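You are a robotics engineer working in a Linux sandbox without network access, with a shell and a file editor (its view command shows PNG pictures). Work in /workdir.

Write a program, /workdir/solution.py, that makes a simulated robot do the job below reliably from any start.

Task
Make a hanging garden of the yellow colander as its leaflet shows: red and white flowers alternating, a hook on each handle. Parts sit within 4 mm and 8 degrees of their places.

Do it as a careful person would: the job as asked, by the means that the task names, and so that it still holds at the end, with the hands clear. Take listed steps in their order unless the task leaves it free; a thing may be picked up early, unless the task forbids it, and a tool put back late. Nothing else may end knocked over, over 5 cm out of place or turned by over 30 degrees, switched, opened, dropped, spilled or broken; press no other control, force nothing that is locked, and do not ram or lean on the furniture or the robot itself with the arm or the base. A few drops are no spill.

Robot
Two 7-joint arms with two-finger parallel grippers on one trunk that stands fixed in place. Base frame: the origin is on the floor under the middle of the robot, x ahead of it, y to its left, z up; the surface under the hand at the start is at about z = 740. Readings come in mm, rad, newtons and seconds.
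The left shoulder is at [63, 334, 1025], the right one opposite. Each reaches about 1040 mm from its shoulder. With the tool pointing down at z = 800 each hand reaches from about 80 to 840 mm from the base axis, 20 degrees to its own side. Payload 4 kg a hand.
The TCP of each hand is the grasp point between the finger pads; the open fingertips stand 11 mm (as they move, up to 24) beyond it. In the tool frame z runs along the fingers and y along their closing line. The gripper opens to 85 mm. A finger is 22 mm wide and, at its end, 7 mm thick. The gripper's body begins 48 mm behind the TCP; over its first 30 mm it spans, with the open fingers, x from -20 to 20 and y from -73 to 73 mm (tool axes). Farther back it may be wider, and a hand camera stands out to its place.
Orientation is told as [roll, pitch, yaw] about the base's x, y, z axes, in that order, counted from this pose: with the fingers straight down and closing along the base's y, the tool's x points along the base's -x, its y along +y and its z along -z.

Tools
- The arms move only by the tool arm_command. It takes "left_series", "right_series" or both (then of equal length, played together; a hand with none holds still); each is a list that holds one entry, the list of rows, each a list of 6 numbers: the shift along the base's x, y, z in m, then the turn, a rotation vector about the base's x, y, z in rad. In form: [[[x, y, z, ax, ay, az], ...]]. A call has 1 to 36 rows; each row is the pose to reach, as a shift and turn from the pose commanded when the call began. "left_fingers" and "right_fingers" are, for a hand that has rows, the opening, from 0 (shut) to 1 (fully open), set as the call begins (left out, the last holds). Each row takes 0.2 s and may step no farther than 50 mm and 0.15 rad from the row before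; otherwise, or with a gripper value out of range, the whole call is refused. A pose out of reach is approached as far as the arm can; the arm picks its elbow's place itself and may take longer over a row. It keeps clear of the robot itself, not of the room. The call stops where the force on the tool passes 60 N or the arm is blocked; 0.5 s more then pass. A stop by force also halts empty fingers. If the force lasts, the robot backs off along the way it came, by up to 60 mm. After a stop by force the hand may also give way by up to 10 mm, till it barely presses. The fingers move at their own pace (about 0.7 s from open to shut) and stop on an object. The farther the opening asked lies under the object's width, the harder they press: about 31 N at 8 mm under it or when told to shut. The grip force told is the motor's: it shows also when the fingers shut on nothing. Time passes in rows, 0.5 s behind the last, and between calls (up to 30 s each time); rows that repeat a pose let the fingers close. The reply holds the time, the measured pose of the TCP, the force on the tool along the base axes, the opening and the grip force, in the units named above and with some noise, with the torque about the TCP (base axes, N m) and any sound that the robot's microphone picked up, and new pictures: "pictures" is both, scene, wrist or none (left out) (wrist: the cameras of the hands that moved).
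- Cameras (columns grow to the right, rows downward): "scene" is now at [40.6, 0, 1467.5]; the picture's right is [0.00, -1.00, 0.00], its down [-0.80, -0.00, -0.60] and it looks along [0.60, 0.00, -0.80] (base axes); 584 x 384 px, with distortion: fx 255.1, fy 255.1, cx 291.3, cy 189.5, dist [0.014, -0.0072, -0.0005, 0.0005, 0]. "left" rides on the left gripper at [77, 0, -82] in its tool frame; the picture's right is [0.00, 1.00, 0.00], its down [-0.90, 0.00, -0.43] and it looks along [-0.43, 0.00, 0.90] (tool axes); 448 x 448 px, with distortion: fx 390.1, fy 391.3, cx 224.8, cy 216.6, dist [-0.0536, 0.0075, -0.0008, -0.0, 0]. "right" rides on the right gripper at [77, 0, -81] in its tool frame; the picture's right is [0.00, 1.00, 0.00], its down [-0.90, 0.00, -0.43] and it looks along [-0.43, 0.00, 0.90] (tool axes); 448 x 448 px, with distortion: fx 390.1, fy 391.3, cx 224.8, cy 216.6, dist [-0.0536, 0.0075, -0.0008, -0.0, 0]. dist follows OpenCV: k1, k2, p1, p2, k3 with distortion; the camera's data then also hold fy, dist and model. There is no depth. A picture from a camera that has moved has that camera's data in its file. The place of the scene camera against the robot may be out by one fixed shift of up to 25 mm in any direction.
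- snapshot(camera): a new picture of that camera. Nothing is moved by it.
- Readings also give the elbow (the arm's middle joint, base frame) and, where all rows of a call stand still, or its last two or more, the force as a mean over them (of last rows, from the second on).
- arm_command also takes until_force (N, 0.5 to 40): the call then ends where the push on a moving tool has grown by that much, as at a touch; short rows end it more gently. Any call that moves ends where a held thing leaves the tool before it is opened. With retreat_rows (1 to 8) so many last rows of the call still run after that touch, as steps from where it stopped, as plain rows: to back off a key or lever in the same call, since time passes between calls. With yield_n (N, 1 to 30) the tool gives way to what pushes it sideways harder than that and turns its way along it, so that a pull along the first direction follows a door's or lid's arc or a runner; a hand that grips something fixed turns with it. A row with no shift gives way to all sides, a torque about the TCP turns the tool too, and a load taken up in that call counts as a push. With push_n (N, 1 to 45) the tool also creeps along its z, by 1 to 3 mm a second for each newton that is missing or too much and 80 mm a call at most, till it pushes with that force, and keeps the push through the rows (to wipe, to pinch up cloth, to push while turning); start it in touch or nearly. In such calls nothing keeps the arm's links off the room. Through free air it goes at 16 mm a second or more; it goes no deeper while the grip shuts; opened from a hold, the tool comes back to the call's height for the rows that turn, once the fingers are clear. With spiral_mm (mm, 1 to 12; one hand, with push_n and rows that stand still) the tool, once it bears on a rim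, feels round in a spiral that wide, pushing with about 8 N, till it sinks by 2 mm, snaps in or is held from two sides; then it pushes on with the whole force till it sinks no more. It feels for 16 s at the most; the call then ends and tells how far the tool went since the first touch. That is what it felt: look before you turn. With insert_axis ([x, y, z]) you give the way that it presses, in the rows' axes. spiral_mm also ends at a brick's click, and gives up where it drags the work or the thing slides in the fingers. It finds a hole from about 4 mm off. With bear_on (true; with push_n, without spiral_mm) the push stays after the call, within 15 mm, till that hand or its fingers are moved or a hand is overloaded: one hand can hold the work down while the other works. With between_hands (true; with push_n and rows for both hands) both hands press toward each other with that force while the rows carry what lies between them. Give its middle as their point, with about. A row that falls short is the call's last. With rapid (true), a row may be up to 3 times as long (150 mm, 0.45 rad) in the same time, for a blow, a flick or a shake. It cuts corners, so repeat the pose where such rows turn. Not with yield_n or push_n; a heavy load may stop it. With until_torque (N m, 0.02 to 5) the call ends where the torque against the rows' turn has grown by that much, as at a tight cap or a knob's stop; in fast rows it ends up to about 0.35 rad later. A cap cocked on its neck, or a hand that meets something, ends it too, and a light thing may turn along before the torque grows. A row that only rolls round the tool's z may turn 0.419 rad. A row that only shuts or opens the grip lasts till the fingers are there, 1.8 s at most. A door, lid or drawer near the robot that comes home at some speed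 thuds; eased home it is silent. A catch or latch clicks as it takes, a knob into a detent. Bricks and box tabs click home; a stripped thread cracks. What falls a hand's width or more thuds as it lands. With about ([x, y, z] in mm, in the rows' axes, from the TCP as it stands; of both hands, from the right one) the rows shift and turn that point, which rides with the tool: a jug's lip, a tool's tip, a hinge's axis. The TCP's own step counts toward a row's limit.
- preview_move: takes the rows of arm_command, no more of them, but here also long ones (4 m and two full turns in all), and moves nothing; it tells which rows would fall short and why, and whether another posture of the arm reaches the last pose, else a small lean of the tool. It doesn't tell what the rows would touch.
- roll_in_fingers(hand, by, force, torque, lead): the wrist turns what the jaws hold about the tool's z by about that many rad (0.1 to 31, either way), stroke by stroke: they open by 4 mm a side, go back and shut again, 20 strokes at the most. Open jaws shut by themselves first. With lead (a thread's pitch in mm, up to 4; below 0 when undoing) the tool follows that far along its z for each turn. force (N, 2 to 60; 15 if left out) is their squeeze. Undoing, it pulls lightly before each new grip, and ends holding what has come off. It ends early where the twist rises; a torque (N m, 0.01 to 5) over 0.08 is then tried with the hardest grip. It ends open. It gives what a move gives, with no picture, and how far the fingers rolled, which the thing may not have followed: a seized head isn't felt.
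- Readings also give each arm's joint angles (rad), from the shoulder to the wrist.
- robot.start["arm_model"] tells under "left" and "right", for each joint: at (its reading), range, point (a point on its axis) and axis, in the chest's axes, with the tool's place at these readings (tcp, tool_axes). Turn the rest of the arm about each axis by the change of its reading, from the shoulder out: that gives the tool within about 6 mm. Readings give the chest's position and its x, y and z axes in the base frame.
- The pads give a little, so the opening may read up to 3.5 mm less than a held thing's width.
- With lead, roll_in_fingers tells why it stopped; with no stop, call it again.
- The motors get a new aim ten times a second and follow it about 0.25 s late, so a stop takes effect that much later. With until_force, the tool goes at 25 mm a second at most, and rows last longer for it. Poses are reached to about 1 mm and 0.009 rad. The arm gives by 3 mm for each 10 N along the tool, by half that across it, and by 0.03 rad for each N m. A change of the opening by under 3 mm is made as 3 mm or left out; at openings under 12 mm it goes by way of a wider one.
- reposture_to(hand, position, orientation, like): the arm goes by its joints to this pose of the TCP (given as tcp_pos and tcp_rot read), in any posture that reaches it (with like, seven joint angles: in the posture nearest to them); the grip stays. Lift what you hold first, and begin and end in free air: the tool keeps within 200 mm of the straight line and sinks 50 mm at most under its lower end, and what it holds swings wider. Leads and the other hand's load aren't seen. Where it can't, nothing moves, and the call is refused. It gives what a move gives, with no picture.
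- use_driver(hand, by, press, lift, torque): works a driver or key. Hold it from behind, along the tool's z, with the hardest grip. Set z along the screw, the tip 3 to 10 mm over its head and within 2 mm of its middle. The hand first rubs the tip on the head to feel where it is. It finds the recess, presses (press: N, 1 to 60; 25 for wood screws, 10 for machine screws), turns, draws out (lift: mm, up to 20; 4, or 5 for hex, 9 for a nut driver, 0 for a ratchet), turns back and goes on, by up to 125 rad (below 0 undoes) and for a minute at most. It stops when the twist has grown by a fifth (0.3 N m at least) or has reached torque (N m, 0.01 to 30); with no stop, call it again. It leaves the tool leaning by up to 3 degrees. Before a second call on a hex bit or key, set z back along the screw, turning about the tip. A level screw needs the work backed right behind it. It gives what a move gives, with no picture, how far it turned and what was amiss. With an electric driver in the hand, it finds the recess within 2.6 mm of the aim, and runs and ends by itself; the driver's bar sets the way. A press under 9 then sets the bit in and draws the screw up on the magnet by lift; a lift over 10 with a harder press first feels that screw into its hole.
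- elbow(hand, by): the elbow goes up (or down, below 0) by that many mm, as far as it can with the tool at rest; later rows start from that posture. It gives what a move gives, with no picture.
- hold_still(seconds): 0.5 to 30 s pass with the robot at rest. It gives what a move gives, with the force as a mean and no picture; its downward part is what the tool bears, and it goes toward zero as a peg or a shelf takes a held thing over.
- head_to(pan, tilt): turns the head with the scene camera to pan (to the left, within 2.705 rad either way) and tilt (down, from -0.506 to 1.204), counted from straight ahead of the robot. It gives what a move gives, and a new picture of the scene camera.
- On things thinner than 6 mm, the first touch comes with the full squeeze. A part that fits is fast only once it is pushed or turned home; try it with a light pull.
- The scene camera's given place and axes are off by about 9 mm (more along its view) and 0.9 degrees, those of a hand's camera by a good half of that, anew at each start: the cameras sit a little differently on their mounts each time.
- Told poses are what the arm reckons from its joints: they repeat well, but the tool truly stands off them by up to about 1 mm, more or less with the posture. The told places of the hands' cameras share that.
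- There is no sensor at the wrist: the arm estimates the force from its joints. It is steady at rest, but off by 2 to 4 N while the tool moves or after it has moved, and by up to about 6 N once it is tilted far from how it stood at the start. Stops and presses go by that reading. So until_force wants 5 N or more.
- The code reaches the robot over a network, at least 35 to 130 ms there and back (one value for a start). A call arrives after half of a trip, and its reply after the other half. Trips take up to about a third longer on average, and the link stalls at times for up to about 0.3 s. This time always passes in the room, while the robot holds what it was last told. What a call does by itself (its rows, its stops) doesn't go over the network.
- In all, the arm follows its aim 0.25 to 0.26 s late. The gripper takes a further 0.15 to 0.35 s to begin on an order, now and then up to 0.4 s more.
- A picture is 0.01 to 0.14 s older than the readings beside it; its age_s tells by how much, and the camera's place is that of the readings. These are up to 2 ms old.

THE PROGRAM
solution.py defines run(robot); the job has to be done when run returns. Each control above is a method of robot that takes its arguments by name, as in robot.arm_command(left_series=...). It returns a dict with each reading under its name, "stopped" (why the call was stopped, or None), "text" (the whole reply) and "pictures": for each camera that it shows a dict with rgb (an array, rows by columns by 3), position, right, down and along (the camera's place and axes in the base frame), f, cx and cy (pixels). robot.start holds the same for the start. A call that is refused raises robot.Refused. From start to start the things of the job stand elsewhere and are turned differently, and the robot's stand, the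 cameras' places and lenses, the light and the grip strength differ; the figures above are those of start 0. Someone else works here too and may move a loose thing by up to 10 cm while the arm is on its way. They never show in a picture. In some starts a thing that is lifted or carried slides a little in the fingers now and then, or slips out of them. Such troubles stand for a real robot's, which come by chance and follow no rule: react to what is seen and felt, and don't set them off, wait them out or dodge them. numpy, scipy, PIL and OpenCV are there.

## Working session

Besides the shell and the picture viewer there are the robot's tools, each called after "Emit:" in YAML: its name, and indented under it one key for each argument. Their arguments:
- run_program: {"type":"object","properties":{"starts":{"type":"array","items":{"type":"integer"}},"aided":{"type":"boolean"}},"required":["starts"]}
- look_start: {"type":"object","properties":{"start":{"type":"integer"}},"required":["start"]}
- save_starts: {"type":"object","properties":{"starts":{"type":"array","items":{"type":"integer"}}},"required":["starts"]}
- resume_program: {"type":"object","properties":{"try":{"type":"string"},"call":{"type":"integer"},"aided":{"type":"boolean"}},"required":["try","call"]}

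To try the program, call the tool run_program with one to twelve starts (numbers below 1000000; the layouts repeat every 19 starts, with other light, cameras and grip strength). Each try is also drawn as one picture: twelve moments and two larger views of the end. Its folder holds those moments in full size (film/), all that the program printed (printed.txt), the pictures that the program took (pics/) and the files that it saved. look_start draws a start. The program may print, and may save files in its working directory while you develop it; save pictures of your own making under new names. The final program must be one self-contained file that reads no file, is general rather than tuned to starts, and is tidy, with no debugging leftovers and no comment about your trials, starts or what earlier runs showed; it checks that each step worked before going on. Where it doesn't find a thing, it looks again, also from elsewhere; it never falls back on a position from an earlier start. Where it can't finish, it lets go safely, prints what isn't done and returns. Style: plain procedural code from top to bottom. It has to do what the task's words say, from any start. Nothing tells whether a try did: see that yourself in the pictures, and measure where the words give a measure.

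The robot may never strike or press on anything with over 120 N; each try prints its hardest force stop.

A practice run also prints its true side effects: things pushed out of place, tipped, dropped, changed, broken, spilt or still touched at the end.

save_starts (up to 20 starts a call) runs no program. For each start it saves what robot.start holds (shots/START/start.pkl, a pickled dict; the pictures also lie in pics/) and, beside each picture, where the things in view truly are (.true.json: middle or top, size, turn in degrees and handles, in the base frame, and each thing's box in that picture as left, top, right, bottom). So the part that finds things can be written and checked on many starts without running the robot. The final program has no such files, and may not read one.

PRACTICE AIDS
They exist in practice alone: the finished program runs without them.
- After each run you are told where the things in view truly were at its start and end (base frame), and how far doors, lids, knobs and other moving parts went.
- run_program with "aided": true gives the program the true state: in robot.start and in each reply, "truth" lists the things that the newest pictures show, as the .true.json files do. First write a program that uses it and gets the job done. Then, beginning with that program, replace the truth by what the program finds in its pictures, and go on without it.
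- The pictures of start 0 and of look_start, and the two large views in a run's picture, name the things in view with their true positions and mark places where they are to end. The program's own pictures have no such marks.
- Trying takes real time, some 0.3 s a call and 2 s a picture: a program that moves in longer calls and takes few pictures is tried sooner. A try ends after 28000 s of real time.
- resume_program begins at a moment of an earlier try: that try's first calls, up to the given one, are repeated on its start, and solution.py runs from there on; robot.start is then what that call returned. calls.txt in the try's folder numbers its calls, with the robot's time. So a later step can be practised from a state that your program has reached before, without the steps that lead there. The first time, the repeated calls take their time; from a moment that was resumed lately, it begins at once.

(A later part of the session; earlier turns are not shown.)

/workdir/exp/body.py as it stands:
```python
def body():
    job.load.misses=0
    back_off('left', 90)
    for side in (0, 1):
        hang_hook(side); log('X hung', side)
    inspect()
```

```bash
cd /workdir && cat dev/f_job.py
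```

```text
# ---------------------------------------------------------------- following the colander

def garden_edges():
    """What is seen of the garden from above, in the frame of the disc."""
    kinds = [kind for kind, _ in job.done]
    curves = [RIM[:4]]
    for hole in range(6):
        filling = [kind for kind, k in job.done if k == hole]
        rims = PARTS["pot"].outline + PARTS["pot"].seat * UP if filling else ring(24.5, 130.5)[None]
        curves.append(rims[:1 if len(filling) > 1 else 2] + HOLES[hole])
    top = [kind for kind in ("disc", "cup", "stopper") if kind in kinds][-1]
    curves.append(PARTS[top].outline[top == "disc":][:2] + PARTS[top].seat * UP)
    return np.vstack(curves)


def follow_colander(cam, trust=0.5):
    """Update the colander's pose from a picture. Returns how far it was off, or None if it is not seen."""
    if ("disc", None) in job.done:
        curves, yaw = garden_edges(), job.yaw + job.skew
        shifts = lattice(np.arange(-112, 113, 4), np.arange(-112, 113, 4), [0])
        scores = agreement(cam, standing(curves[:, ::2], shifts + (*job.at[:2], yaw), rig.table), 2.5)
        start = shifts[np.argmax(scores * (1 + 0.3 * (np.abs(shifts).max(1) < 6)))] + (*job.at[:2], yaw)
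        place, score = fit_edges([cam], lambda p: standing(curves, p, rig.table), start, [1.5, 1.5, 0.02], 1.5)
        turned, trust = place[2] - yaw, trust * min(1.0, (score / 0.4) ** 2)
        log('  garden', place[:2] - job.at[:2], np.degrees(turned), score)  #DEV
    else:
        fit = fit_drain_holes([cam], rig.mount[cam.hand], np.array([*job.at, 0, 0, job.yaw]))
        log('  drain', fit and (fit[0] - job.at, np.degrees(wrap(fit[1] - job.yaw, np.pi / 3))))  #DEV
        if fit is None:
            return None
        place, turned, trust, score = fit[0], wrap(fit[1] - job.yaw, np.pi / 3), 1.6 * trust, 1.0
    off = max(apart(place, job.at), 100 * abs(turned))
    if score < (0.12 if off < 6 else 0.2):
        return None
    share = trust if off < 6 else 1.0
    job.at, job.yaw = job.at + share * np.append(place[:2] - job.at[:2], 0), job.yaw + share * turned
    return off


def refind_colander(hand):
    """Look for the colander from higher up, with an empty hand. Returns the picture."""
    for spin in (0.0, 0.8, -0.8, 1.6, -1.6):
        cam = view(hand, job.at + 100 * UP, 400, spin)
        off = follow_colander(cam)
        if off is not None and off < 6:
            return cam
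    raise RuntimeError("the colander was lost from sight")


# ---------------------------------------------------------------- taking a part and setting it down

SOFT = ("pad", "red", "white")


def lift(hand, body):
    """Lift a thing, given as points on it, and bring it out from under the colander's rim if it reaches there."""
    away = level(bearing(body.mean(0) - job.at))
    overlap = (colander_surface() @ away).max() + 6 - (body @ away).min() if body[:, 2].min() < rig.table + 10 else 0
    move(hand, tool_frame(hand)[0] + 50 * UP + max(overlap, 0) * away, step=15, settle=0)


def pick(thing, plan):
    """Grip a loose thing and lift it. Returns it as a load, with its pose in the tool's frame, or None."""
    shape, hand, attitude = PARTS[thing.kind], plan.hand, (plan.heading, plan.lean)
    sight = (plan.heading, max(plan.lean, 0.15)) if shape.fallen else attitude
    width, opened, shut = shape.jaws
    take_turn(hand)
    set_fingers(hand, opened)
    high = grip_point(shape, thing.at, *attitude) + (190 if thing.kind == "disc" else 135 - shape.low) * UP
    if cross(hand, high, *sight) or move(hand, within_reach(hand, high, *sight), *sight):
        return None
    if thing.at[2] < rig.table + 5:
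        found = note_things(snapshot(hand), shape.part if shape.fallen else None)
        forget(thing)
        seen = nearest([other for other in found if other.kind == thing.kind], thing.at, 10)
        log('  seen', seen and (seen.at - thing.at, seen.score))  #DEV
        if seen is None or (shape.fallen and shape.fallen.tilt < 3 and abs(wrap(seen.yaw - thing.yaw)) > 0.15):
            return None
        thing = seen
        room = clearance(obstacles(thing), hand, grip_point(shape, thing.at, *attitude), *attitude, opened)
        if room < 4 and plan.take_merit > 12:
            return None
    if move(hand, grip_point(shape, thing.at, *sight) + (shape.height - shape.low + 14) * UP, *sight, until_force=10):
        return None
    freedoms = ([shift((1.2, 0, 0)), shift((0, 1.2, 0))] + [shift(1.5 * UP)] * int(thing.at[2] > rig.table + 5)
                + [twist(0.03 * UP)] * (shape.period > 0))
    place, axes, score = fit_pose(snapshot(hand), shape.outline, thing.at, turn(thing.yaw), thing.at, freedoms, 1.0)
    log('  close', place - thing.at, score, true(shape.part, place))  #DEV
    forget(thing)
    if score < 0.6 * shape.least:
        return None
    goal = grip_point(shape, place, *attitude)
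    move(hand, goal + (shape.height - shape.low + 6) * UP, *attitude)
    move(hand, goal, *attitude, step=10, until_force=8)
    if tool_frame(hand)[0][2] > goal[2] + (5 if shape.fallen else 3):
        log('  STOPPED EARLY', tool_frame(hand)[0] - goal, rig.reading["stopped"])  #DEV
        return None
    held = set_fingers(hand, shut)
    log('  grip', held, rig.reading[hand + "_gripper_force"], tool_frame(hand)[0] - goal)  #DEV
    if not (shut - 3 if shape.part in SOFT else width - 7) < held < width + 6:
        set_fingers(hand, opened)
        return None
    pos, tool = tool_frame(hand)
    job.load = SimpleNamespace(kind=thing.kind, hand=hand, foot=(place - pos) @ tool * (1, 0, 1), axes=tool.T @ axes,
                               width=held, colour=shape.part in SOFT and between_fingers(shape.part, snapshot(hand)))
    lift(hand, surface(thing))
    return job.load


def between_fingers(part, cam):
    """How many pixels between the fingers have the colour of a soft part."""
    return (coloured(cam, "pad") if part == "pad" else leafy(cam))[200:, 160:290].sum()


def still_held(cam):
    """Whether the load is still in the fingers: a hard one keeps them apart, a soft one has to be seen."""
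    load, part = job.load, PARTS[job.load.kind].part
    log('  held', between_fingers(part, cam), load.colour, true(part, tool_frame(load.hand)[0] + tool_frame(load.hand)[1] @ load.foot))  #DEV
    narrow = rig.reading[load.hand + "_opening"] < load.width - 4
    if between_fingers(part, cam) < load.colour / 4 if part in SOFT else narrow:
        log('  LOST', load.kind, rig.reading[load.hand + "_opening"])  #DEV
        job.load = None
    return job.load is not None


def let_go():
    """Open the fingers round the load, and lift the hand clear of it."""
    hand, shape = job.load.hand, PARTS[job.load.kind]
    job.load = None
    set_fingers(hand, max(shape.jaws[0], rig.reading[hand + "_opening"]) + (22 if shape.part in ("red", "white") else 12))
    rise(hand, tool_frame(hand)[0][2] + 80, step=20)


def lay_down(lean, slack=15, far_from=()):
    """Put the load on a bare place of the table, with the hand at a lean, or at less if there is no room for that.

    It may touch some mm early. Returns that place.
    """
    load = job.load
    shape, hand = PARTS[load.kind], load.hand
    body = shape.fallen.body if shape.fallen else np.zeros((1, 3))
    for attempt in range(5):
        height = -((load.foot + body @ load.axes.T) @ tool_axes(0, lean).T)[:, 2].min()
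        wrong_way_round = bool(shape.fallen) and attempt < 2 and (tool_axes(0, lean) @ load.axes)[0, 0] < -0.7
        goal, heading = free_spot(hand, shape.radius, height, lean, 1.6 * wrong_way_round, far_from)
        log('  lay down', goal, heading, lean)  #DEV
        if goal is None:
            lean *= 0.8
            continue
        stopped = cross(hand, goal, heading, lean, shape.radius, 100)
        if not still_held(snapshot(hand)):
            return goal
        if not (stopped or move(hand, goal + (45 + slack) * UP, heading, lean, until_force=15)):
            move(hand, goal - (1.5 if shape.part in SOFT else 6) * UP, heading, lean, step=6, until_force=7)
        log('  laid', tool_frame(hand)[0] - goal, rig.reading["stopped"])  #DEV
        if tool_frame(hand)[0][2] < goal[2] + slack + 20 * attempt:
            let_go()
            return goal
        job.failures.append((hand, goal, heading, lean))
    raise RuntimeError("there is no room to put the %s down" % shape.part)


def pinch(hand, opening):
    """Close the fingers from an opening on, step by step, till they press lightly. False if they meet nothing."""
    for asked in np.arange(opening, 13, -3.5):
        set_fingers(hand, asked)
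        if rig.reading[hand + "_gripper_force"] > 0.6:
            return True
    return False


def neighbours(spot):
    """The small loose parts round a spot, the nearest first."""
    near = [thing for thing in job.loose if 0 < apart(thing.at, spot) < 190 and PARTS[thing.kind].radius < 50]
    return sorted(near, key=lambda thing: apart(thing.at, spot))


def set_aside(thing, far_from=()):
    """Try to move a loose part to a bare place, which may have to be far from some points. False if it is out of reach."""
    plan = plan_take(thing)
    log('ASIDE', thing, plan)  #DEV
    if plan is None or plan.take_merit < -10:
        return False
    if pick(thing, plan):
        look_for(PARTS[thing.kind].part, lay_down(plan.put_lean, far_from=far_from))
    return True


def dislodge(spot):
    """Sweep what lies at a spot on the table out from under the bowl, or else make room round it.

    Returns where to look for it then, or None if neither can be done.
    """
    if spot[2] > rig.table + 50:
        return None
    plan = apart(spot, job.at) < 160 and all(apart(spot, old) > 12 for old in job.swept) and plan_sweep(spot)
    if not plan:
        return spot if any(set_aside(thing, [spot]) for thing in neighbours(spot)) else None
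    (hand, start, end), before = plan, backed(plan[1], 65)
    job.swept.append(spot)
    take_turn(hand)
    set_fingers(hand, 0)
    if not (cross(hand, *before) or move(hand, *before, until_force=10) or move(hand, *start, step=8, until_force=8)):
        move(hand, *end, step=8, until_force=7)
    log('SWEPT', tool_frame(hand)[0] - end[0], rig.reading["stopped"], rig.reading[hand + "_contact_force"])  #DEV
    back_off(hand, 90)
    rise(hand, rig.table + 200)
    return end[0]


def fetch(part, body, floor):
    """Bring a part that lies anyhow, given as points on it, to a bare place. Returns where to look for it then."""
    plan = plan_fetch(body, floor)
    log('FETCH', part, plan)  #DEV
    if plan is None:
        moved_to = dislodge(body.mean(0))
        if moved_to is None:
            raise RuntimeError("a %s lies out of reach" % part)
        return moved_to
    hand, (pos, *attitude), before = plan.hand, plan.pose, backed(plan.pose, 65)
    take_turn(hand)
    set_fingers(hand, plan.opening)
    if not (cross(hand, *before) or move(hand, within_reach(hand, *before), *attitude, until_force=10)):
        move(hand, pos, *attitude, step=8, until_force=8)
    log('  reached', tool_frame(hand)[0] - pos, rig.reading["stopped"])  #DEV
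    arrived = np.linalg.norm(tool_frame(hand)[0] - pos) < 9
    if arrived and (pinch(hand, min(plan.width - 3, 45)) if part in SOFT else set_fingers(hand, 0) > 10):
        tool = tool_axes(*attitude)
        log('  grip', rig.reading[hand + "_opening"], rig.reading[hand + "_gripper_force"])  #DEV
        job.load = SimpleNamespace(kind=part, hand=hand, foot=(body[:, 2].min() - pos[2]) * tool[2], axes=tool.T, width=14,
                                   colour=part in SOFT and between_fingers(part, snapshot(hand)))
        lift(hand, body)
        return lay_down(attitude[1], 60)
    set_fingers(hand, plan.opening)
    back_off(hand, 50)
    job.failures.append((hand, pos, *attitude))
    return pos


def measure_disc(cam):
    """Correct how the disc is turned in the fingers, by its holes."""
    pos, tool = tool_frame(job.load.hand)
    foot = pos + tool @ job.load.foot
    _, axes, score = fit_pose(cam, PARTS["disc"].outline, foot, tool @ job.load.axes, foot,
                              [shift(vector) for vector in np.eye(3)] + [twist(0.035 * UP)], 1.5)
    log('  disc in hand', _ - foot, np.degrees(wrap(bearing(axes[:, 0]) - bearing(tool @ job.load.axes[:, 0]))), score)  #DEV
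    if score > 0.12:
        job.load.axes = tool.T @ axes


def set_in(heading, hole):
    """Carry the load to its seat, lower it till it bears and let go. False if it did not get there.

    A pot slides the last few mm down its taper by itself, since in the fingers it would shove the disc aside.
    """
    load = job.load
    shape, hand, sure = PARTS[load.kind], load.hand, False
    lean = np.arctan2(load.axes[0, 2], -load.axes[2, 2])
    entry = {"pad": 40, "cup": 72, "pot": 51, "red": 60, "white": 60}.get(load.kind, 20) * UP
    lowest, leeway = {"pot": (7, 16), "stopper": (-1.5, 4)}.get(load.kind, (-1.5, 11))

    def aim():
        skew = wrap(bearing(tool_axes(heading, lean) @ load.axes[:, 0]) - job.yaw, np.pi / 3)
        turned = heading - skew if load.kind == "disc" else heading
        return seat_of(load.kind, hole) - tool_axes(turned, lean) @ load.foot, turned, lean

    for _ in range(6):
        stopped = cross(hand, *aim(), shape.radius, -(tool_axes(0, lean) @ load.foot)[2])
        cam = snapshot(hand)
        if not still_held(cam):
            return False
        off = None if stopped else follow_colander(cam)
        if off is None and not stopped and not sure:
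            refind_colander(OTHER[hand])
            sure = True
        elif not stopped and (off is None or off < 6):
            move_exactly(hand, aim()[0] + entry, *aim()[1:], step=20)
            cam = snapshot(hand)
            if not still_held(cam):
                return False
            if load.kind == "disc":
                measure_disc(cam)
            if (follow_colander(cam, 0.0) or 0) < 6:
                move_exactly(hand, aim()[0] + entry, *aim()[1:], settle=0)
                move(hand, aim()[0] + lowest * UP, *aim()[1:], step=8, until_force=8)
                log('  down', tool_frame(hand)[0] - aim()[0], rig.reading["stopped"], rig.reading[hand + "_contact_force"])  #DEV
                if tool_frame(hand)[0][2] < aim()[0][2] + leeway:
                    let_go()
                    return True
                rise(hand, aim()[0][2] + 90, step=12)
                break
    look_for(load.kind, lay_down(lean))
    return False


def at_seat(kind, hole, cam):
    """The thing that a picture shows at a seat, or None, with how many times the allowed error it is off."""
    shape, flower = PARTS[kind], kind in ("red", "white")
    seat = seat_of(kind, hole)
    rough = nearest(find_things(kind, cam, seat[2]), seat, 25)
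    if flower and not rough:
        return None
    freedoms = ([shift((1.5, 0, 0)), shift((0, 1.5, 0))] + [shift(2 * UP)] * (kind in ("pad", "disc", "cup", "pot"))
                + [twist(0.03 * UP)] * (shape.period > 0))
    start, yaw = (rough.at, rough.yaw) if rough else (seat, job.yaw)
    place, axes, score = fit_pose(cam, shape.outline, start, turn(yaw), seat, freedoms, 1.2)
    skew = wrap(bearing(axes[:, 0]) - job.yaw, np.pi / 3) * (kind == "disc")
    error = max(apart(place, seat) / (7 if flower else 3), abs(place[2] - seat[2]) / 5, abs(skew) / 0.025)
    log('  seated', place - seat, np.degrees(skew), score, error, true(kind, seat))  #DEV
    if score < (0.85 if rough else 1.05) * shape.least:
        return None
    return SimpleNamespace(kind=kind, at=place, yaw=bearing(axes[:, 0]), score=score, error=error, skew=skew)


def view_seat(kind, hole, hand, spin=0.0):
    take_turn(hand)
    set_fingers(hand, 85)
    cam = view(hand, (seat_of(kind, hole) + job.at) / 2 + 60 * UP, 290, spin)
    follow_colander(cam)
    return cam


def check_seat(kind, hole, cam):
    """Look at a seat in a picture, and from above if that does not show the part well seated."""
    thing = at_seat(kind, hole, cam)
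    for spin in (0.9, -0.4):
        if thing is None or thing.error > 1:
            thing = at_seat(kind, hole, view_seat(kind, hole, cam.hand, spin))
    return thing


def clear_the_way(thing, seat, hole):
    """Set aside the loose part that most hinders taking a thing. False if that does not help."""
    def gain(other):
        everything = job.loose
        forget(other)
        plan = plan_take(thing, seat, hole)
        job.loose = everything
        return plan.take_merit if plan else -np.inf

    gains = [(gain(other), other) for other in neighbours(thing.at)]
    merit, blocker = max(gains, key=lambda pair: pair[0], default=(0, None))
    return merit > 14 and set_aside(blocker)


def spots_under_bowl(part, angle):
    """Where a slanted look from one side shows a part's colour on the table under the bowl."""
    target, points, choices = job.at + 95 * level(angle) + 22 * UP, obstacles(), []
    for hand, (facing, lean), slant in product(SHOULDER, ((angle, -0.25), (angle + np.pi, 1.15)), (0, 0.4, -0.4)):
        pose = target - tool_axes(facing + slant, lean) @ (CAMERA_AT + CAMERA_ALONG * 380), facing + slant, lean
        choices.append((merit_of(hand, pose, points, 40, 85) - 10 * abs(slant), hand, *pose[1:]))
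    merit, hand, heading, lean = max(choices)
    if merit < 0:
        return []
    spots = stray_spots(view(hand, target, 380, heading - outward(hand, target), lean), part)
    log('UNDER', angle, hand, heading, lean, [spot - job.at for spot in spots if apart(spot, target) < 75])  #DEV
    return [spot for spot in spots if apart(spot, target) < 75]


def fetch_stray(part, centre, floor):
    """Look at a place from all sides, and fetch a part that lies there. Returns where to look for it then, or None."""
    target = np.array([*centre[:2], rig.table + 150])
    cams = [mark_colours(view(nearer_hand(target), target, 340, spin, lean), part)
            for spin, lean in ((0, 1.0), (0, LOOK_DOWN), (1.6, -0.1), (0, -0.1), (-1.6, -0.1))]
    body = fit_stray(part, cams, centre, floor)
    return None if body is None else fetch(part, body, floor)


def recover(part, doubtful):
    """Bring out a lost part from a doubtful spot, or from under or in the colander, unless it is a pot that found a hole.

    Returns where to look for it then, or None if it is not there.
    """
    for spot in doubtful[:3]:
        moved_to = fetch_stray(part, spot, rig.table)
        if moved_to is not None:
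            return moved_to
    cam = view_seat(part, None, nearer_hand(job.at))
    pots = find_things(part, cam, seat_of(part)[2]) if part == "pot" else []
    job.done += [(part, hole) for hole in range(6) if (part, hole) not in job.done and nearest(pots, seat_of(part, hole), 3)]
    if not missing(part):
        return job.at
    for spot in (spot for angle in AROUND[::6] for spot in spots_under_bowl(part, angle)):
        moved_to = dislodge(spot)
        if moved_to is not None:
            return moved_to
    return fetch_stray(part, job.at, rig.table + (130.5 if ("disc", None) in job.done else 30))


def put_in(part, hole=None, cam=None):
    """Bring one part to its seat, of which there may be a picture, and check it there.

    A fallen part is stood up first, and one that sits badly is taken again.
    """
    near, corrections = job.at, 0
    for _ in range(18):
        seated = cam and check_seat(part, hole, cam)
        if seated and seated.error <= min(1 + 0.3 * corrections, 2):
            job.done.append((part, hole))
            job.skew += seated.skew
        if (part, hole) in job.done:
            return
        if not seated:
            doubtful = look_for(part, near)
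            taken_to = recover(part, doubtful) if missing(part) and PARTS[part].profile else None
            if taken_to is not None:
                near, cam = taken_to, view_seat(part, hole, min(rig.out))
                continue
        seat, corrections = seat_of(part, hole), corrections + bool(seated)
        plans = [(plan_take(thing, seat, hole), thing) for thing in ([seated] if seated else loose(part))]
        plan, thing = max((pair for pair in plans if pair[0]), default=(None, None),
                          key=lambda pair: pair[0].merit + 10 * (pair[0].hand in rig.out))
        near, cam = thing.at if plan else near, None
        if plan and not seated and plan.take_merit < 10 and clear_the_way(thing, seat, hole):
            continue
        awkward = [thing for thing in loose(part) if PARTS[thing.kind].fallen or apart(thing.at, job.at) < 190]
        if awkward and PARTS[part].profile and not seated and (plan is None or plan.take_merit < -5):
            forget(awkward[0])
            near = fetch(part, surface(awkward[0]), rig.table)
            continue
        if plan is None:
            raise RuntimeError("no %s was found within reach" % part)
        log(thing.kind, hole, thing.at[:2], plan.hand, np.degrees([plan.heading, getattr(plan, 'put_heading', 0)]).round(), plan.lean, plan.put_lean, plan.take_merit, plan.merit, rig.reading["time_s"])  #DEV
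        if not pick(thing, plan):
            job.failures.append((plan.hand, thing.at, plan.heading, plan.lean))
            cam = seated and view_seat(part, hole, plan.hand)
        elif PARTS[thing.kind].fallen:
            near = lay_down(plan.put_lean)
        elif set_in(plan.put_heading, hole):
            cam = snapshot(plan.hand)
            if part != "disc":
                follow_colander(cam)
        else:
            job.failures.append((plan.hand, seat, plan.put_heading, plan.lean))
            cam = view_seat(part, hole, plan.hand)
    raise RuntimeError("the %s could not be put in" % part)
```

```bash
cd /workdir && cat dev/c_colander.py
```

```text
# ---------------------------------------------------------------- the colander, and the hand cameras' mounts

RIM = np.vstack([ring(121.2, 130.8, count=96), ring(118.1, 129.3, count=96)]).reshape(8, 24, 3)


def drain_holes():
    """The holes of the colander, with x along its handles and z from the table."""
    half = [(72.2, 6.5, 51.4), (75.3, 17.6, 55.7), (81.8, 6.4, 60.5), (81.7, 23.9, 63.8), (88.3, 12.7, 68.8),
            (89.9, 23.9, 74.0), (95.3, 6.4, 77.8), (97.3, 17.6, 83.5), (101.6, 6.5, 89.3)]
    cluster = np.array([(89.2, 0.0, 68.8)] + [(x, side * y, z) for x, y, z in half for side in (1, -1)])
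    bottom = ([np.zeros(3)] + [12.8 * level(k * np.pi / 3) for k in range(6)]
              + [25.3 * level(0.2596 + k * np.pi / 6) for k in range(12)])
    return np.vstack([np.array(bottom) + 29.6 * UP] + [cluster @ turn(0.1526 + k * np.pi / 3).T for k in range(6)])


def dark_dots(cam):
    bright = cv2.GaussianBlur(cam.rgb[..., :2].astype(np.float32).mean(2), (0, 0), 0.8)
    around = cv2.morphologyEx(bright, cv2.MORPH_CLOSE, cv2.getStructuringElement(cv2.MORPH_ELLIPSE, (19, 19)))
    depth = (around - bright) / np.maximum(around, 50)
    count, labels, stats, _ = cv2.connectedComponentsWithStats(((depth > 0.18) & (around > 70)).astype(np.uint8))
    dots = [i for i in range(1, count) if 4 <= stats[i, 4] <= 220 and max(stats[i, 2:4]) <= 18
            and stats[i, 4] > 0.45 * stats[i, 2] * stats[i, 3]]
    return np.array(ndimage.center_of_mass(np.clip(depth - 0.12, 0, 0.25), labels, dots)).reshape(-1, 2)[:, ::-1]


def vote_for_colander(cam, dots, holes, heights):
    """The place and yaw at which most drain holes fall on dark dots."""
    best, cell = (0, None), 2.5
    for foot in rig.table + np.array(heights):
        seen = np.array([unproject(cam, dots, foot + z)[:, :2] for z in holes[:, 2]])
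        for yaw in np.arange(0, np.pi / 3, 0.03):
            origins = (seen - (holes @ turn(yaw).T)[:, None, :2]).reshape(-1, 2)
            corner = np.median(seen[0], axis=0) - 40 * cell
            cells = np.clip((origins - corner) // cell, -4, 83).astype(int) + 4
            votes = np.bincount(cells @ [88, 1], minlength=88 * 88).reshape(88, 88)[1:-1, 1:-1]
            votes = cv2.GaussianBlur(votes.astype(np.float32), (0, 0), 0.8)
            if votes.max() > best[0]:
                peak = corner + (np.array(np.unravel_index(votes.argmax(), votes.shape)) - 2.5) * cell
                best = (votes.max(), np.array([*peak, foot, 0.0, 0.0, yaw]))
    return best[1]


def spot_colander():
    """Rough place of the largest thing in the head camera that is yellow against the grey of the room."""
    for pan, tilt in ((0.0, 0.95), (0.4, 0.85), (-0.4, 0.85)):
        cam = camera_of(rig.robot.head_to(pan=pan, tilt=tilt)["pictures"]["scene"], np.zeros(6))
        tints = tint_of(cam.rgb + 8.0)
        red, blue = np.moveaxis(tints - np.median(tints, (0, 1)), -1, 0)
        for blob in blobs((blue < -0.28) & (np.abs(red) < 0.21), least=800)[:1]:
            return unproject(cam, [middle_of(blob)], rig.table + 105)[0] - 105 * UP
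    raise RuntimeError("the colander was not found")


def match_holes(cam, dots, pose):
    """Pair drain holes with dark dots, from a rough pose of the colander on."""
    def pixels_at(p):
        return project(cam, drain_holes() @ Rotation.from_euler("xyz", p[3:]).as_matrix().T + p[:3])

    for limit in (7.0, 4.0, 2.5, 1.5):
        gaps, closest = cKDTree(dots).query(pixels_at(pose))
        good = gaps < limit
        if good.sum() >= 8:
            pose = least_squares(lambda p: (pixels_at(p)[good] - dots[closest[good]]).ravel(), pose,
                                 loss="soft_l1", x_scale="jac").x
    return drain_holes()[good], dots[closest[good]], pose


def fit_drain_holes(cams, mount, known=None):
    """The colander's place and yaw from its holes, or None. With no pose known, the camera's mount is fitted too."""
    free, pairs, start = known is None, [], None
    for cam in cams:
        dots = dark_dots(cam)
        if len(dots) < (50 if free else 10):
            continue
        pose = vote_for_colander(cam, dots, drain_holes(), np.arange(-24, 25, 8) if free else [0])
        pose[5] = pose[5] if start is None else start[3] + wrap(pose[5] - start[3], np.pi / 3)
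        holes, seen, fitted = max((match_holes(cam, dots, rough) for rough in ([pose] if free else [known, pose])),
                                  key=lambda match: len(match[0]))
        if len(holes) >= max(50 if free else 10, 0.4 * len(dots)):
            pairs.append((cam.picture, holes, seen))
            start = (pose if free else fitted)[[0, 1, 2, 5]] if start is None else start
    if len(pairs) < (4 if free else 1):
        return None

    def misses(p):
        """The misses in pixels, and the errors of the mount and of the arm's pose in each picture by their usual sizes."""
        errors = p[4:].reshape(-1, 6)
        mounts = errors[0] + errors[1:] if free else [mount]
        return np.concatenate([(project(camera_of(picture, error), points @ turn(p[3]).T + p[:3]) - dots).ravel()
                               for (picture, points, dots), error in zip(pairs, mounts)]
                              + [np.ravel(errors[:1] * np.repeat([0.04, 30], 3)),
                                 np.ravel(errors[1:] * np.repeat([0.4, 150], 3)), [0 if free else 2 * (p[2] - rig.table)]])

    fit = least_squares(misses, np.append(start, np.zeros(6 * (len(pairs) + 1) * free)), x_scale="jac")
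    return (fit.x[:3], fit.x[3], fit.x[4:10]) if fit.fun.std() < 1.5 and np.abs(fit.x[10:]).max(initial=0) < 4 else None


def calibrate(hand):
    """Measure a hand camera's mount and grey on the colander. Returns the colander's place, yaw and pictures."""
    for _ in range(4):
        park("left")
        park("right")
        middle = spot_colander() + 30 * UP
        side = np.sign(SHOULDER[hand][1])
        cams = [view(hand, middle, distance, side * spin, lean) for distance, spin, lean in
                ((400, 0, 0.44), (290, -1.4, 0.44), (270, -0.5, 0.05), (290, 0, 0.8), (270, 0.6, 0.1), (290, 1.5, 0.44))]
        fit = fit_drain_holes(cams, np.zeros(6))
        if fit:
            colours = np.vstack([cam.rgb[:290:4, ::4].reshape(-1, 3) for cam in cams]) + 8.0
            tints = tint_of(colours[colours.max(1) < 230])
            rig.grey[hand] = np.median(tints[tints[:, 1] > np.percentile(tints[:, 1], 90) - 0.25], 0)
            rig.mount[hand] = fit[2]
            return fit[0], fit[1], [develop(cam.picture, hand) for cam in cams]
    raise RuntimeError("the colander could not be measured")


def handle_edges():
    """Both edges of the bar and the legs of each handle, as seen from above."""
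    curves = []
    for leg in ([(140.4, 24), (139, 29.5), (135.5, 34), (130, 38), (124, 40.3), (119, 41.7)],
                [(132.8, 23), (132, 25.5), (130.2, 28), (126.5, 31.3), (123, 33.3), (120, 34.7)]):
        bend = np.c_[lines(np.array(leg), 5).reshape(-1, 2)[:24], np.full(24, 126.0)]
        curves += [bend, bend * (1, -1, 1), lines(bend[:1] * [(1, 1, 1), (1, -1, 1)], 24)[0]]
    return np.vstack([curves, curves @ turn(np.pi).T])


def measure_colander():
    """Calibrate both hands, and find the table's height and the colander with its handles."""
    first = calibrate("right")[0]
    place, yaw, cams = calibrate("left")
    rig.table = (first[2] + place[2]) / 2
    poses = np.array([(*place[:2], yaw + k * np.pi / 3) for k in range(3)])
    scores = sum(agreement(cam, standing(handle_edges(), poses, rig.table), 1.5) for cam in cams)
    job.at, job.yaw = np.array([*place[:2], rig.table]), poses[scores.argmax(), 2]
    log('colander', job.at, np.degrees(job.yaw), scores)  #DEV
```

```bash
cd /workdir && ls runs | tail -5 && ls runs/077_start175 && sed -n 540,606p runs/077_start175/calls.txt | cut -c1-220; cat fall.py | head -60; cat build.sh; cat bx.sh; cat mkres2.py
```

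```text
076_start177
076_start178
076_start179
076_start180
077_start175
calls.txt
film
film.png
log.pkl
log.txt
pics
printed.txt
solution.py
states.pkl
540 852.9 s arm_command
541 854.3 s arm_command
542 856.1 s arm_command
543 859.8 s reposture_to
544 861.9 s reposture_to
545 862.0 s snapshot
546 863.5 s arm_command
547 864.5 s arm_command
548 864.6 s snapshot
549 865.6 s arm_command
550 867.2 s arm_command
551 869.2 s arm_command
552 870.0 s arm_command
553 871.7 s arm_command
554 871.8 s snapshot
555 874.2 s arm_command
556 875.0 s arm_command
557 875.8 s arm_command
558 878.4 s reposture_to
559 881.1 s reposture_to
560 884.7 s reposture_to
561 889.8 s reposture_to
562 891.8 s arm_command
563 891.9 s snapshot
564 894.3 s arm_command
565 902.7 s reposture_to
566 908.1 s reposture_to
567 912.3 s reposture_to
568 913.9 s arm_command
569 914.9 s arm_command
570 915.9 s arm_command
571 916.0 s snapshot
572 918.4 s arm_command
573 919.2 s arm_command
574 921.0 s arm_command
575 922.0 s arm_command
576 923.0 s arm_command
577 924.8 s arm_command
578 927.0 s arm_command
579 927.8 s arm_command
580 929.6 s arm_command
581 931.0 s arm_command
582 933.6 s reposture_to
583 936.0 s reposture_to
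584 937.0 s arm_command
585 938.6 s arm_command
586 939.4 s arm_command
587 942.6 s reposture_to
588 944.6 s reposture_to
589 947.2 s reposture_to
590 949.5 s reposture_to
591 951.3 s arm_command
592 951.4 s snapshot
593 953.5 s arm_command
594 953.6 s snapshot
595 955.7 s arm_command
596 958.0 s reposture_to
597 960.6 s reposture_to
598 963.3 s reposture_to
599 965.8 s reposture_to
600 969.3 s reposture_to
601 970.7 s arm_command
602 970.9 s snapshot
603 971.9 s arm_command
604 973.5 s arm_command
605 974.5 s arm_command
606 974.6 s snapshot
from ld import *
import re,pickle,os
def cam_at(L,S,i):
    r=L[i][2]; h,p=list(r['pictures'].items())[0]
    st=S[i][1]; rig.mount=st['mount']; rig.grey=st['grey']; rig.table=st['table']
    return develop(p,h)
def run_of(d):
    L=load(d); S,J=pickle.load(open(d+'/states.pkl','rb')); return L,S,J
def fallen(ds):
    out=[]
    for d in ds:
        L,S,J=run_of(d)
        for l in open(d+'/log.txt'):
            m=re.match(r'(\d+) pic (\S+) \((.*?)\) (\S+) (\S+)',l)
            if m: out.append(SimpleNamespace(d=d[-2:],i=int(m[1]),kind=m[2],c=np.array(m[3].split(','),float),yaw=float(m[4]),tilt=int(m[5]),cam=cam_at(L,S,int(m[1])),truth=L[int(m[1])][2]['truth'],table=rig.table))
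    return out
def crop(cam,c,half=65,size=300):
    q=project(cam,c); h=int(390*half/np.linalg.norm(c-cam.at))
    return cv2.resize(cv2.getRectSubPix(big(cam),(2*h,2*h),tuple(map(float,q))),(size,size),interpolation=cv2.INTER_CUBIC)
def reading_at(L,i):
    while 'left_tcp_rot' not in L[i][2]: i-=1
    rig.reading=L[i][2]
#!/bin/bash
cd /workdir/dev
if [ "$1" = final ]; then cat [a-n]_*.py z_run.py | grep -v '#DEV' > ../solution.py; else cat [a-n]_*.py z_run.py rec.py > ../solution.py; fi
cd ..; python -m py_compile solution.py; wc -l solution.py
#!/bin/bash
cd /workdir/dev; cat [a-n]_*.py ../exp/$1.py rec.py > ../solution.py; cd ..; python -m py_compile solution.py
# builds exp/e7.py: resume from snapshots given as run:call ; body in exp/body.py
import sys,glob,pickle,base64,zlib
from fall import *
ST={}
for a in sys.argv[1:]:
    d,i=a.split(':'); i=int(i); L,S,J=run_of('runs/'+d)
    j,r=S[i]; j=dict(j,leaflet=J['leaflet'].astype(np.float32),clutter=J['clutter'])
    reading_at(L,i); ST[rig.reading['time_s']]=(j,r)
b=base64.b64encode(zlib.compress(pickle.dumps(ST))).decode()
open('exp/e7.py','w').write('''
def run(robot):
    import pickle,base64,zlib
    ST=pickle.loads(zlib.decompress(base64.b64decode("%s")))
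    rig.reading=robot.hold_still(seconds=0.5)
    J,R=ST[min(ST,key=lambda t:abs(t-rig.reading["time_s"]))]
    vars(job).update(J); vars(rig).update(R)
    rig.robot=robot
    body()
    park("left"); park("right")
'''%b+open('exp/body.py').read())
print(sorted(ST))
```

```bash
cd /workdir && cat dev/a_motion.py
```

```text
"""Build the hanging garden in the yellow colander, in the order of its leaflet.

Lengths are in mm and angles in rad, in the robot's base frame. A hand's attitude is a heading (the
side that its camera is on) and a lean (how far the fingers point that way instead of straight
down), so the closing line is always level.
"""
from contextlib import suppress
from itertools import product
from types import SimpleNamespace

import cv2
import numpy as np
from scipy import ndimage
from scipy.optimize import least_squares
from scipy.spatial import cKDTree
from scipy.spatial.distance import cdist
from scipy.spatial.transform import Rotation

UP = np.array([0.0, 0.0, 1.0])
SHOULDER = {"left": np.array([60.0, 330.0, 1025.0]), "right": np.array([60.0, -330.0, 1025.0])}
OTHER = {"left": "right", "right": "left"}
UPPER_ARM, FOREARM, WRIST_BACK = 420.8, 314.4, 309.5
MIN_REACH, MAX_REACH = 280.0, 724.0
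OFF_THE_WALL = 160.0  # The wrist keeps this far from the wall on the right, which carries a rail of pegs.
UNSEEN_WALL = -520.0  # As long as that wall has not been seen, the arms keep in as if it stood this near.
NEAR_EDGE = 230.0  # Nearer to the robot than this, pictures show the floor and not the table.
CAMERA_AT = np.array([77.0, 0.0, -82.0])
CAMERA_ALONG = np.array([-0.43, 0.0, 0.903])
LOOK_DOWN = 0.44

rig = SimpleNamespace()
job = SimpleNamespace()


# ---------------------------------------------------------------- moving the arms

def wrap(angle, period=2 * np.pi):
    return (angle + period / 2) % period - period / 2


def level(angle):
    return np.array([np.cos(angle), np.sin(angle), 0.0])


def bearing(vector):
    return np.arctan2(vector[1], vector[0])


def turn(angle):
    return np.array([level(angle), level(angle + np.pi / 2), UP]).T


def apart(a, b):
    return np.hypot(a[0] - b[0], a[1] - b[1])


def tool_axes(heading, lean):
    ahead = level(heading)
    return np.array([ahead * np.cos(lean) + UP * np.sin(lean), level(heading - np.pi / 2),
                     ahead * np.sin(lean) - UP * np.cos(lean)]).T


def attitude_of(axes):
    return np.arctan2(axes[0, 1], -axes[1, 1]), np.arctan2(axes[2, 0], -axes[2, 2])


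def backed(pose, distance):
    """A hand's pose drawn back along its fingers."""
    return (pose[0] - distance * tool_axes(*pose[1:])[:, 2], *pose[1:])


def outward(hand, point):
    return bearing(np.asarray(point)[:2] - SHOULDER[hand][:2])


def nearer_hand(point):
    return min(SHOULDER, key=lambda hand: apart(SHOULDER[hand], point))


def unwound(hand, point, heading):
    """The heading that the wrist reaches without turning the camera past the shoulder."""
    return outward(hand, point) + wrap(heading - outward(hand, point))


def tool_frame(hand):
    axes = Rotation.from_euler("xyz", rig.reading[hand + "_tcp_rot"]).as_matrix() @ np.diag([-1.0, 1.0, -1.0])
    return np.array(rig.reading[hand + "_tcp_pos"], float), axes


def tool_pose(hand):
    pos, axes = tool_frame(hand)
    heading, lean = attitude_of(axes)
    return pos, unwound(hand, pos, heading), lean


def wrist_from_shoulder(hand, pos, heading, lean):
    return pos - WRIST_BACK * tool_axes(heading, lean)[:, 2] - SHOULDER[hand]


def within_reach(hand, pos, heading, lean):
    """The point itself, or the nearest one at that height that the arm reaches clear of the wall."""
    wrist = wrist_from_shoulder(hand, pos, heading, lean)
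    inward = (0.0, max(0.0, rig.wall + OFF_THE_WALL - wrist[1] - SHOULDER[hand][1]), 0.0)
    pos, wrist = pos + inward, wrist + inward
    limits = np.sqrt(np.maximum(np.array([MIN_REACH, MAX_REACH]) ** 2 - wrist[2] ** 2, 1.0))
    return pos + np.append(wrist[:2], 0.0) * (np.clip(1.0, *limits / np.hypot(*wrist[:2])) - 1)


def elbow_up(hand, pos, heading, lean):
    """Joint angles for a pose with the elbow right above the line from shoulder to wrist."""
    wrist = wrist_from_shoulder(hand, pos, heading, lean)
    span = np.linalg.norm(wrist)
    bend = np.arccos(np.clip((span ** 2 - UPPER_ARM ** 2 - FOREARM ** 2) / (2 * UPPER_ARM * FOREARM), -1, 1))
    slant = np.arccos(wrist[2] / span) - np.arctan2(FOREARM * np.sin(bend), UPPER_ARM + FOREARM * np.cos(bend))
    forearm = Rotation.from_euler("ZY", [bearing(wrist), slant + bend]).as_matrix()
    tool = forearm.T @ tool_axes(heading, lean) @ turn(np.pi)
    roll = bearing(tool[:, 2])
    if abs(roll) > np.pi / 2 + 0.8 * np.hypot(*tool[:2, 2]):
        roll = wrap(roll, np.pi)
    tool = turn(-roll) @ tool
    side = np.sign(SHOULDER[hand][1])
    return np.array([-side * bearing(wrist), slant, 0.0, bend, side * roll, np.arctan2(tool[0, 2], tool[2, 2]),
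                     side * np.arctan2(tool[1, 0], tool[1, 1])])


def command(hand, rows, opening=None, **options):
    options[hand + "_series"] = [np.array(rows, float).tolist()]
    if opening is not None:
        options[hand + "_fingers"] = float(np.clip(opening / 85, 0, 1))
    rig.reading = rig.robot.arm_command(**options)
    return rig.reading["stopped"]


def move(hand, pos, heading=None, lean=None, opening=None, step=36.0, settle=1, **options):
    """Go straight to a pose. Returns why the move was stopped, or None."""
    pos0, heading0, lean0 = tool_pose(hand)
    pos = np.asarray(pos, float)
    heading = heading0 if heading is None else unwound(hand, pos, heading)
    lean = lean0 if lean is None else lean
    count = int(np.ceil(max(1, np.linalg.norm(pos - pos0) / step, np.hypot(heading - heading0, lean - lean0) / 0.11)))
    while True:
        way = np.linspace([*pos0, heading0, lean0], [*pos, heading, lean], count + 1)
        detour = np.array([within_reach(hand, pose[:3], *pose[3:]) - pose[:3] for pose in way])
        way[:, :3] += detour - np.linspace(detour[0], detour[-1], count + 1)
        if np.linalg.norm(np.diff(way[:, :3], axis=0), axis=1).max() < 44 or count > 200:
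            break
        count += 2
    way = np.vstack([way[1:]] + [way[-1]] * settle)
    for first in range(0, len(way), 24):
        here, axes = tool_frame(hand)
        rows = np.array([[*(pose[:3] - here) / 1000, *Rotation.from_matrix(tool_axes(*pose[3:]) @ axes.T).as_rotvec()]
                         for pose in way[first:first + 24]])
        catch_up = np.linspace(0, rows[0], int(max(np.linalg.norm(rows[0].reshape(2, 3), axis=1) / (0.048, 0.14))) + 2)[1:-1]
        if command(hand, np.vstack([catch_up, rows]), opening, **options):
            break
    return rig.reading["stopped"]


def move_exactly(hand, pos, heading, lean, **options):
    stopped = move(hand, pos, heading, lean, **options)
    for _ in range(2):
        if not stopped and np.linalg.norm(tool_frame(hand)[0] - pos) > 0.7:
            stopped = move(hand, pos, heading, lean)
    return stopped


def set_fingers(hand, opening):
    """Ask for an opening, and return what it is once the fingers have come to rest."""
    command(hand, np.zeros((5, 6)), opening)
    for _ in range(4):
        before = rig.reading[hand + "_opening"]
        command(hand, np.zeros((1, 6)))
        if abs(rig.reading[hand + "_opening"] - before) < 0.8:
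            break
    return rig.reading[hand + "_opening"]


def rise(hand, height, **options):
    pos, heading, lean = tool_pose(hand)
    if pos[2] < height - 2:
        return move(hand, within_reach(hand, np.array([pos[0], pos[1], height]), heading, lean), **options)
    return None


def back_off(hand, distance):
    pos, axes = tool_frame(hand)
    move(hand, within_reach(hand, pos - distance * axes[:, 2], *attitude_of(axes)), step=15)


def swing(hand, pos, heading, lean):
    """Cross free air by the joints, which keeps the elbow up, in short legs, which keep the way straight."""
    start, goal = np.hstack(tool_pose(hand)), np.hstack([pos, unwound(hand, pos, heading), lean])
    stops = [start, goal]
    if abs(goal - start)[3] > 0.5:
        stops[1:1] = [np.append(stop[:4], np.clip(stop[4], -0.1, 0.4)) for stop in stops if not -0.5 < stop[4] < 0.95]
    legs = [np.linspace(a, b, int(max(np.linalg.norm((b - a)[:3]) / 300, *abs(b - a)[3:] / (2.2, 0.9))) + 2)[1:]
            for a, b in zip(stops, stops[1:])]
    for leg in np.vstack(legs):
        pose = within_reach(hand, leg[:3], *leg[3:]), *leg[3:]
        try:
            rig.reading = rig.robot.reposture_to(hand=hand, position=pose[0].tolist(), like=elbow_up(hand, *pose).tolist(),
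                                                 orientation=[0.0, float(leg[4]), float(wrap(leg[3] + np.pi))])
        except rig.robot.Refused:
            log('REFUSED', hand, pose, rig.reading[hand + "_joint angles"], elbow_up(hand, *pose), __import__('sys').exc_info()[1])  #DEV
            move(hand, *pose)
        if rig.reading["stopped"]:
            return rig.reading["stopped"]
    return None


def travel(hand, pos, heading, lean, height):
    """Go up to a safe height and across to above a point."""
    goal = within_reach(hand, np.array([pos[0], pos[1], max(height, pos[2])]), heading, lean)
    stopped = rise(hand, height, settle=0)
    return stopped if stopped and tool_frame(hand)[0][2] < height - 30 else swing(hand, goal, heading, lean)


def parking(hand):
    return within_reach(hand, np.array([300.0, np.sign(SHOULDER[hand][1]) * 580.0, 1100.0]), 0.0, 0.0)


def reaches(hand, pos, heading, lean):
    """Whether the arm takes a pose with ease, clear of the wall, the trunk and the other hand's parking place."""
    wrist = wrist_from_shoulder(hand, pos, heading, lean)
    x, y, z = wrist + SHOULDER[hand]
    if not (MIN_REACH - 1 < np.linalg.norm(wrist) < MAX_REACH + 1 and y > rig.wall + OFF_THE_WALL - 1
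            and np.hypot(x, y) > (280 if z < 1000 else 200)
            and min(apart(point, parking(OTHER[hand])) for point in (pos, (x, y))) > 200):
        return False
    joints, (low, high) = elbow_up(hand, pos, heading, lean), rig.ranges[hand].T
    return joints[0] < 1.25 and (np.abs(joints - (low + high) / 2) < np.minimum((high - low) / 2 - 0.06, 2.8)).all()


def park(hand):
    if hand in rig.out:
        travel(hand, parking(hand), 0.0, 0.0, rig.table + 300)
        rig.out.remove(hand)


def take_turn(hand):
    """Clear the table for one hand."""
    park(OTHER[hand])
    rig.out.add(hand)


def view(hand, target, distance, spin=0.0, lean=LOOK_DOWN):
    """Take a picture of a point from above with an empty hand."""
    take_turn(hand)
    heading = outward(hand, target) + spin
    pos = target - tool_axes(heading, lean) @ (CAMERA_AT + CAMERA_ALONG * distance)
    pos = within_reach(hand, pos, heading, lean)
    if travel(hand, pos, heading, lean, rig.table + 270) or (pos[2] < rig.table + 270 and move(hand, pos, heading, lean)):
        raise RuntimeError("the %s arm was stopped on its way" % hand)
    return snapshot(hand)
```

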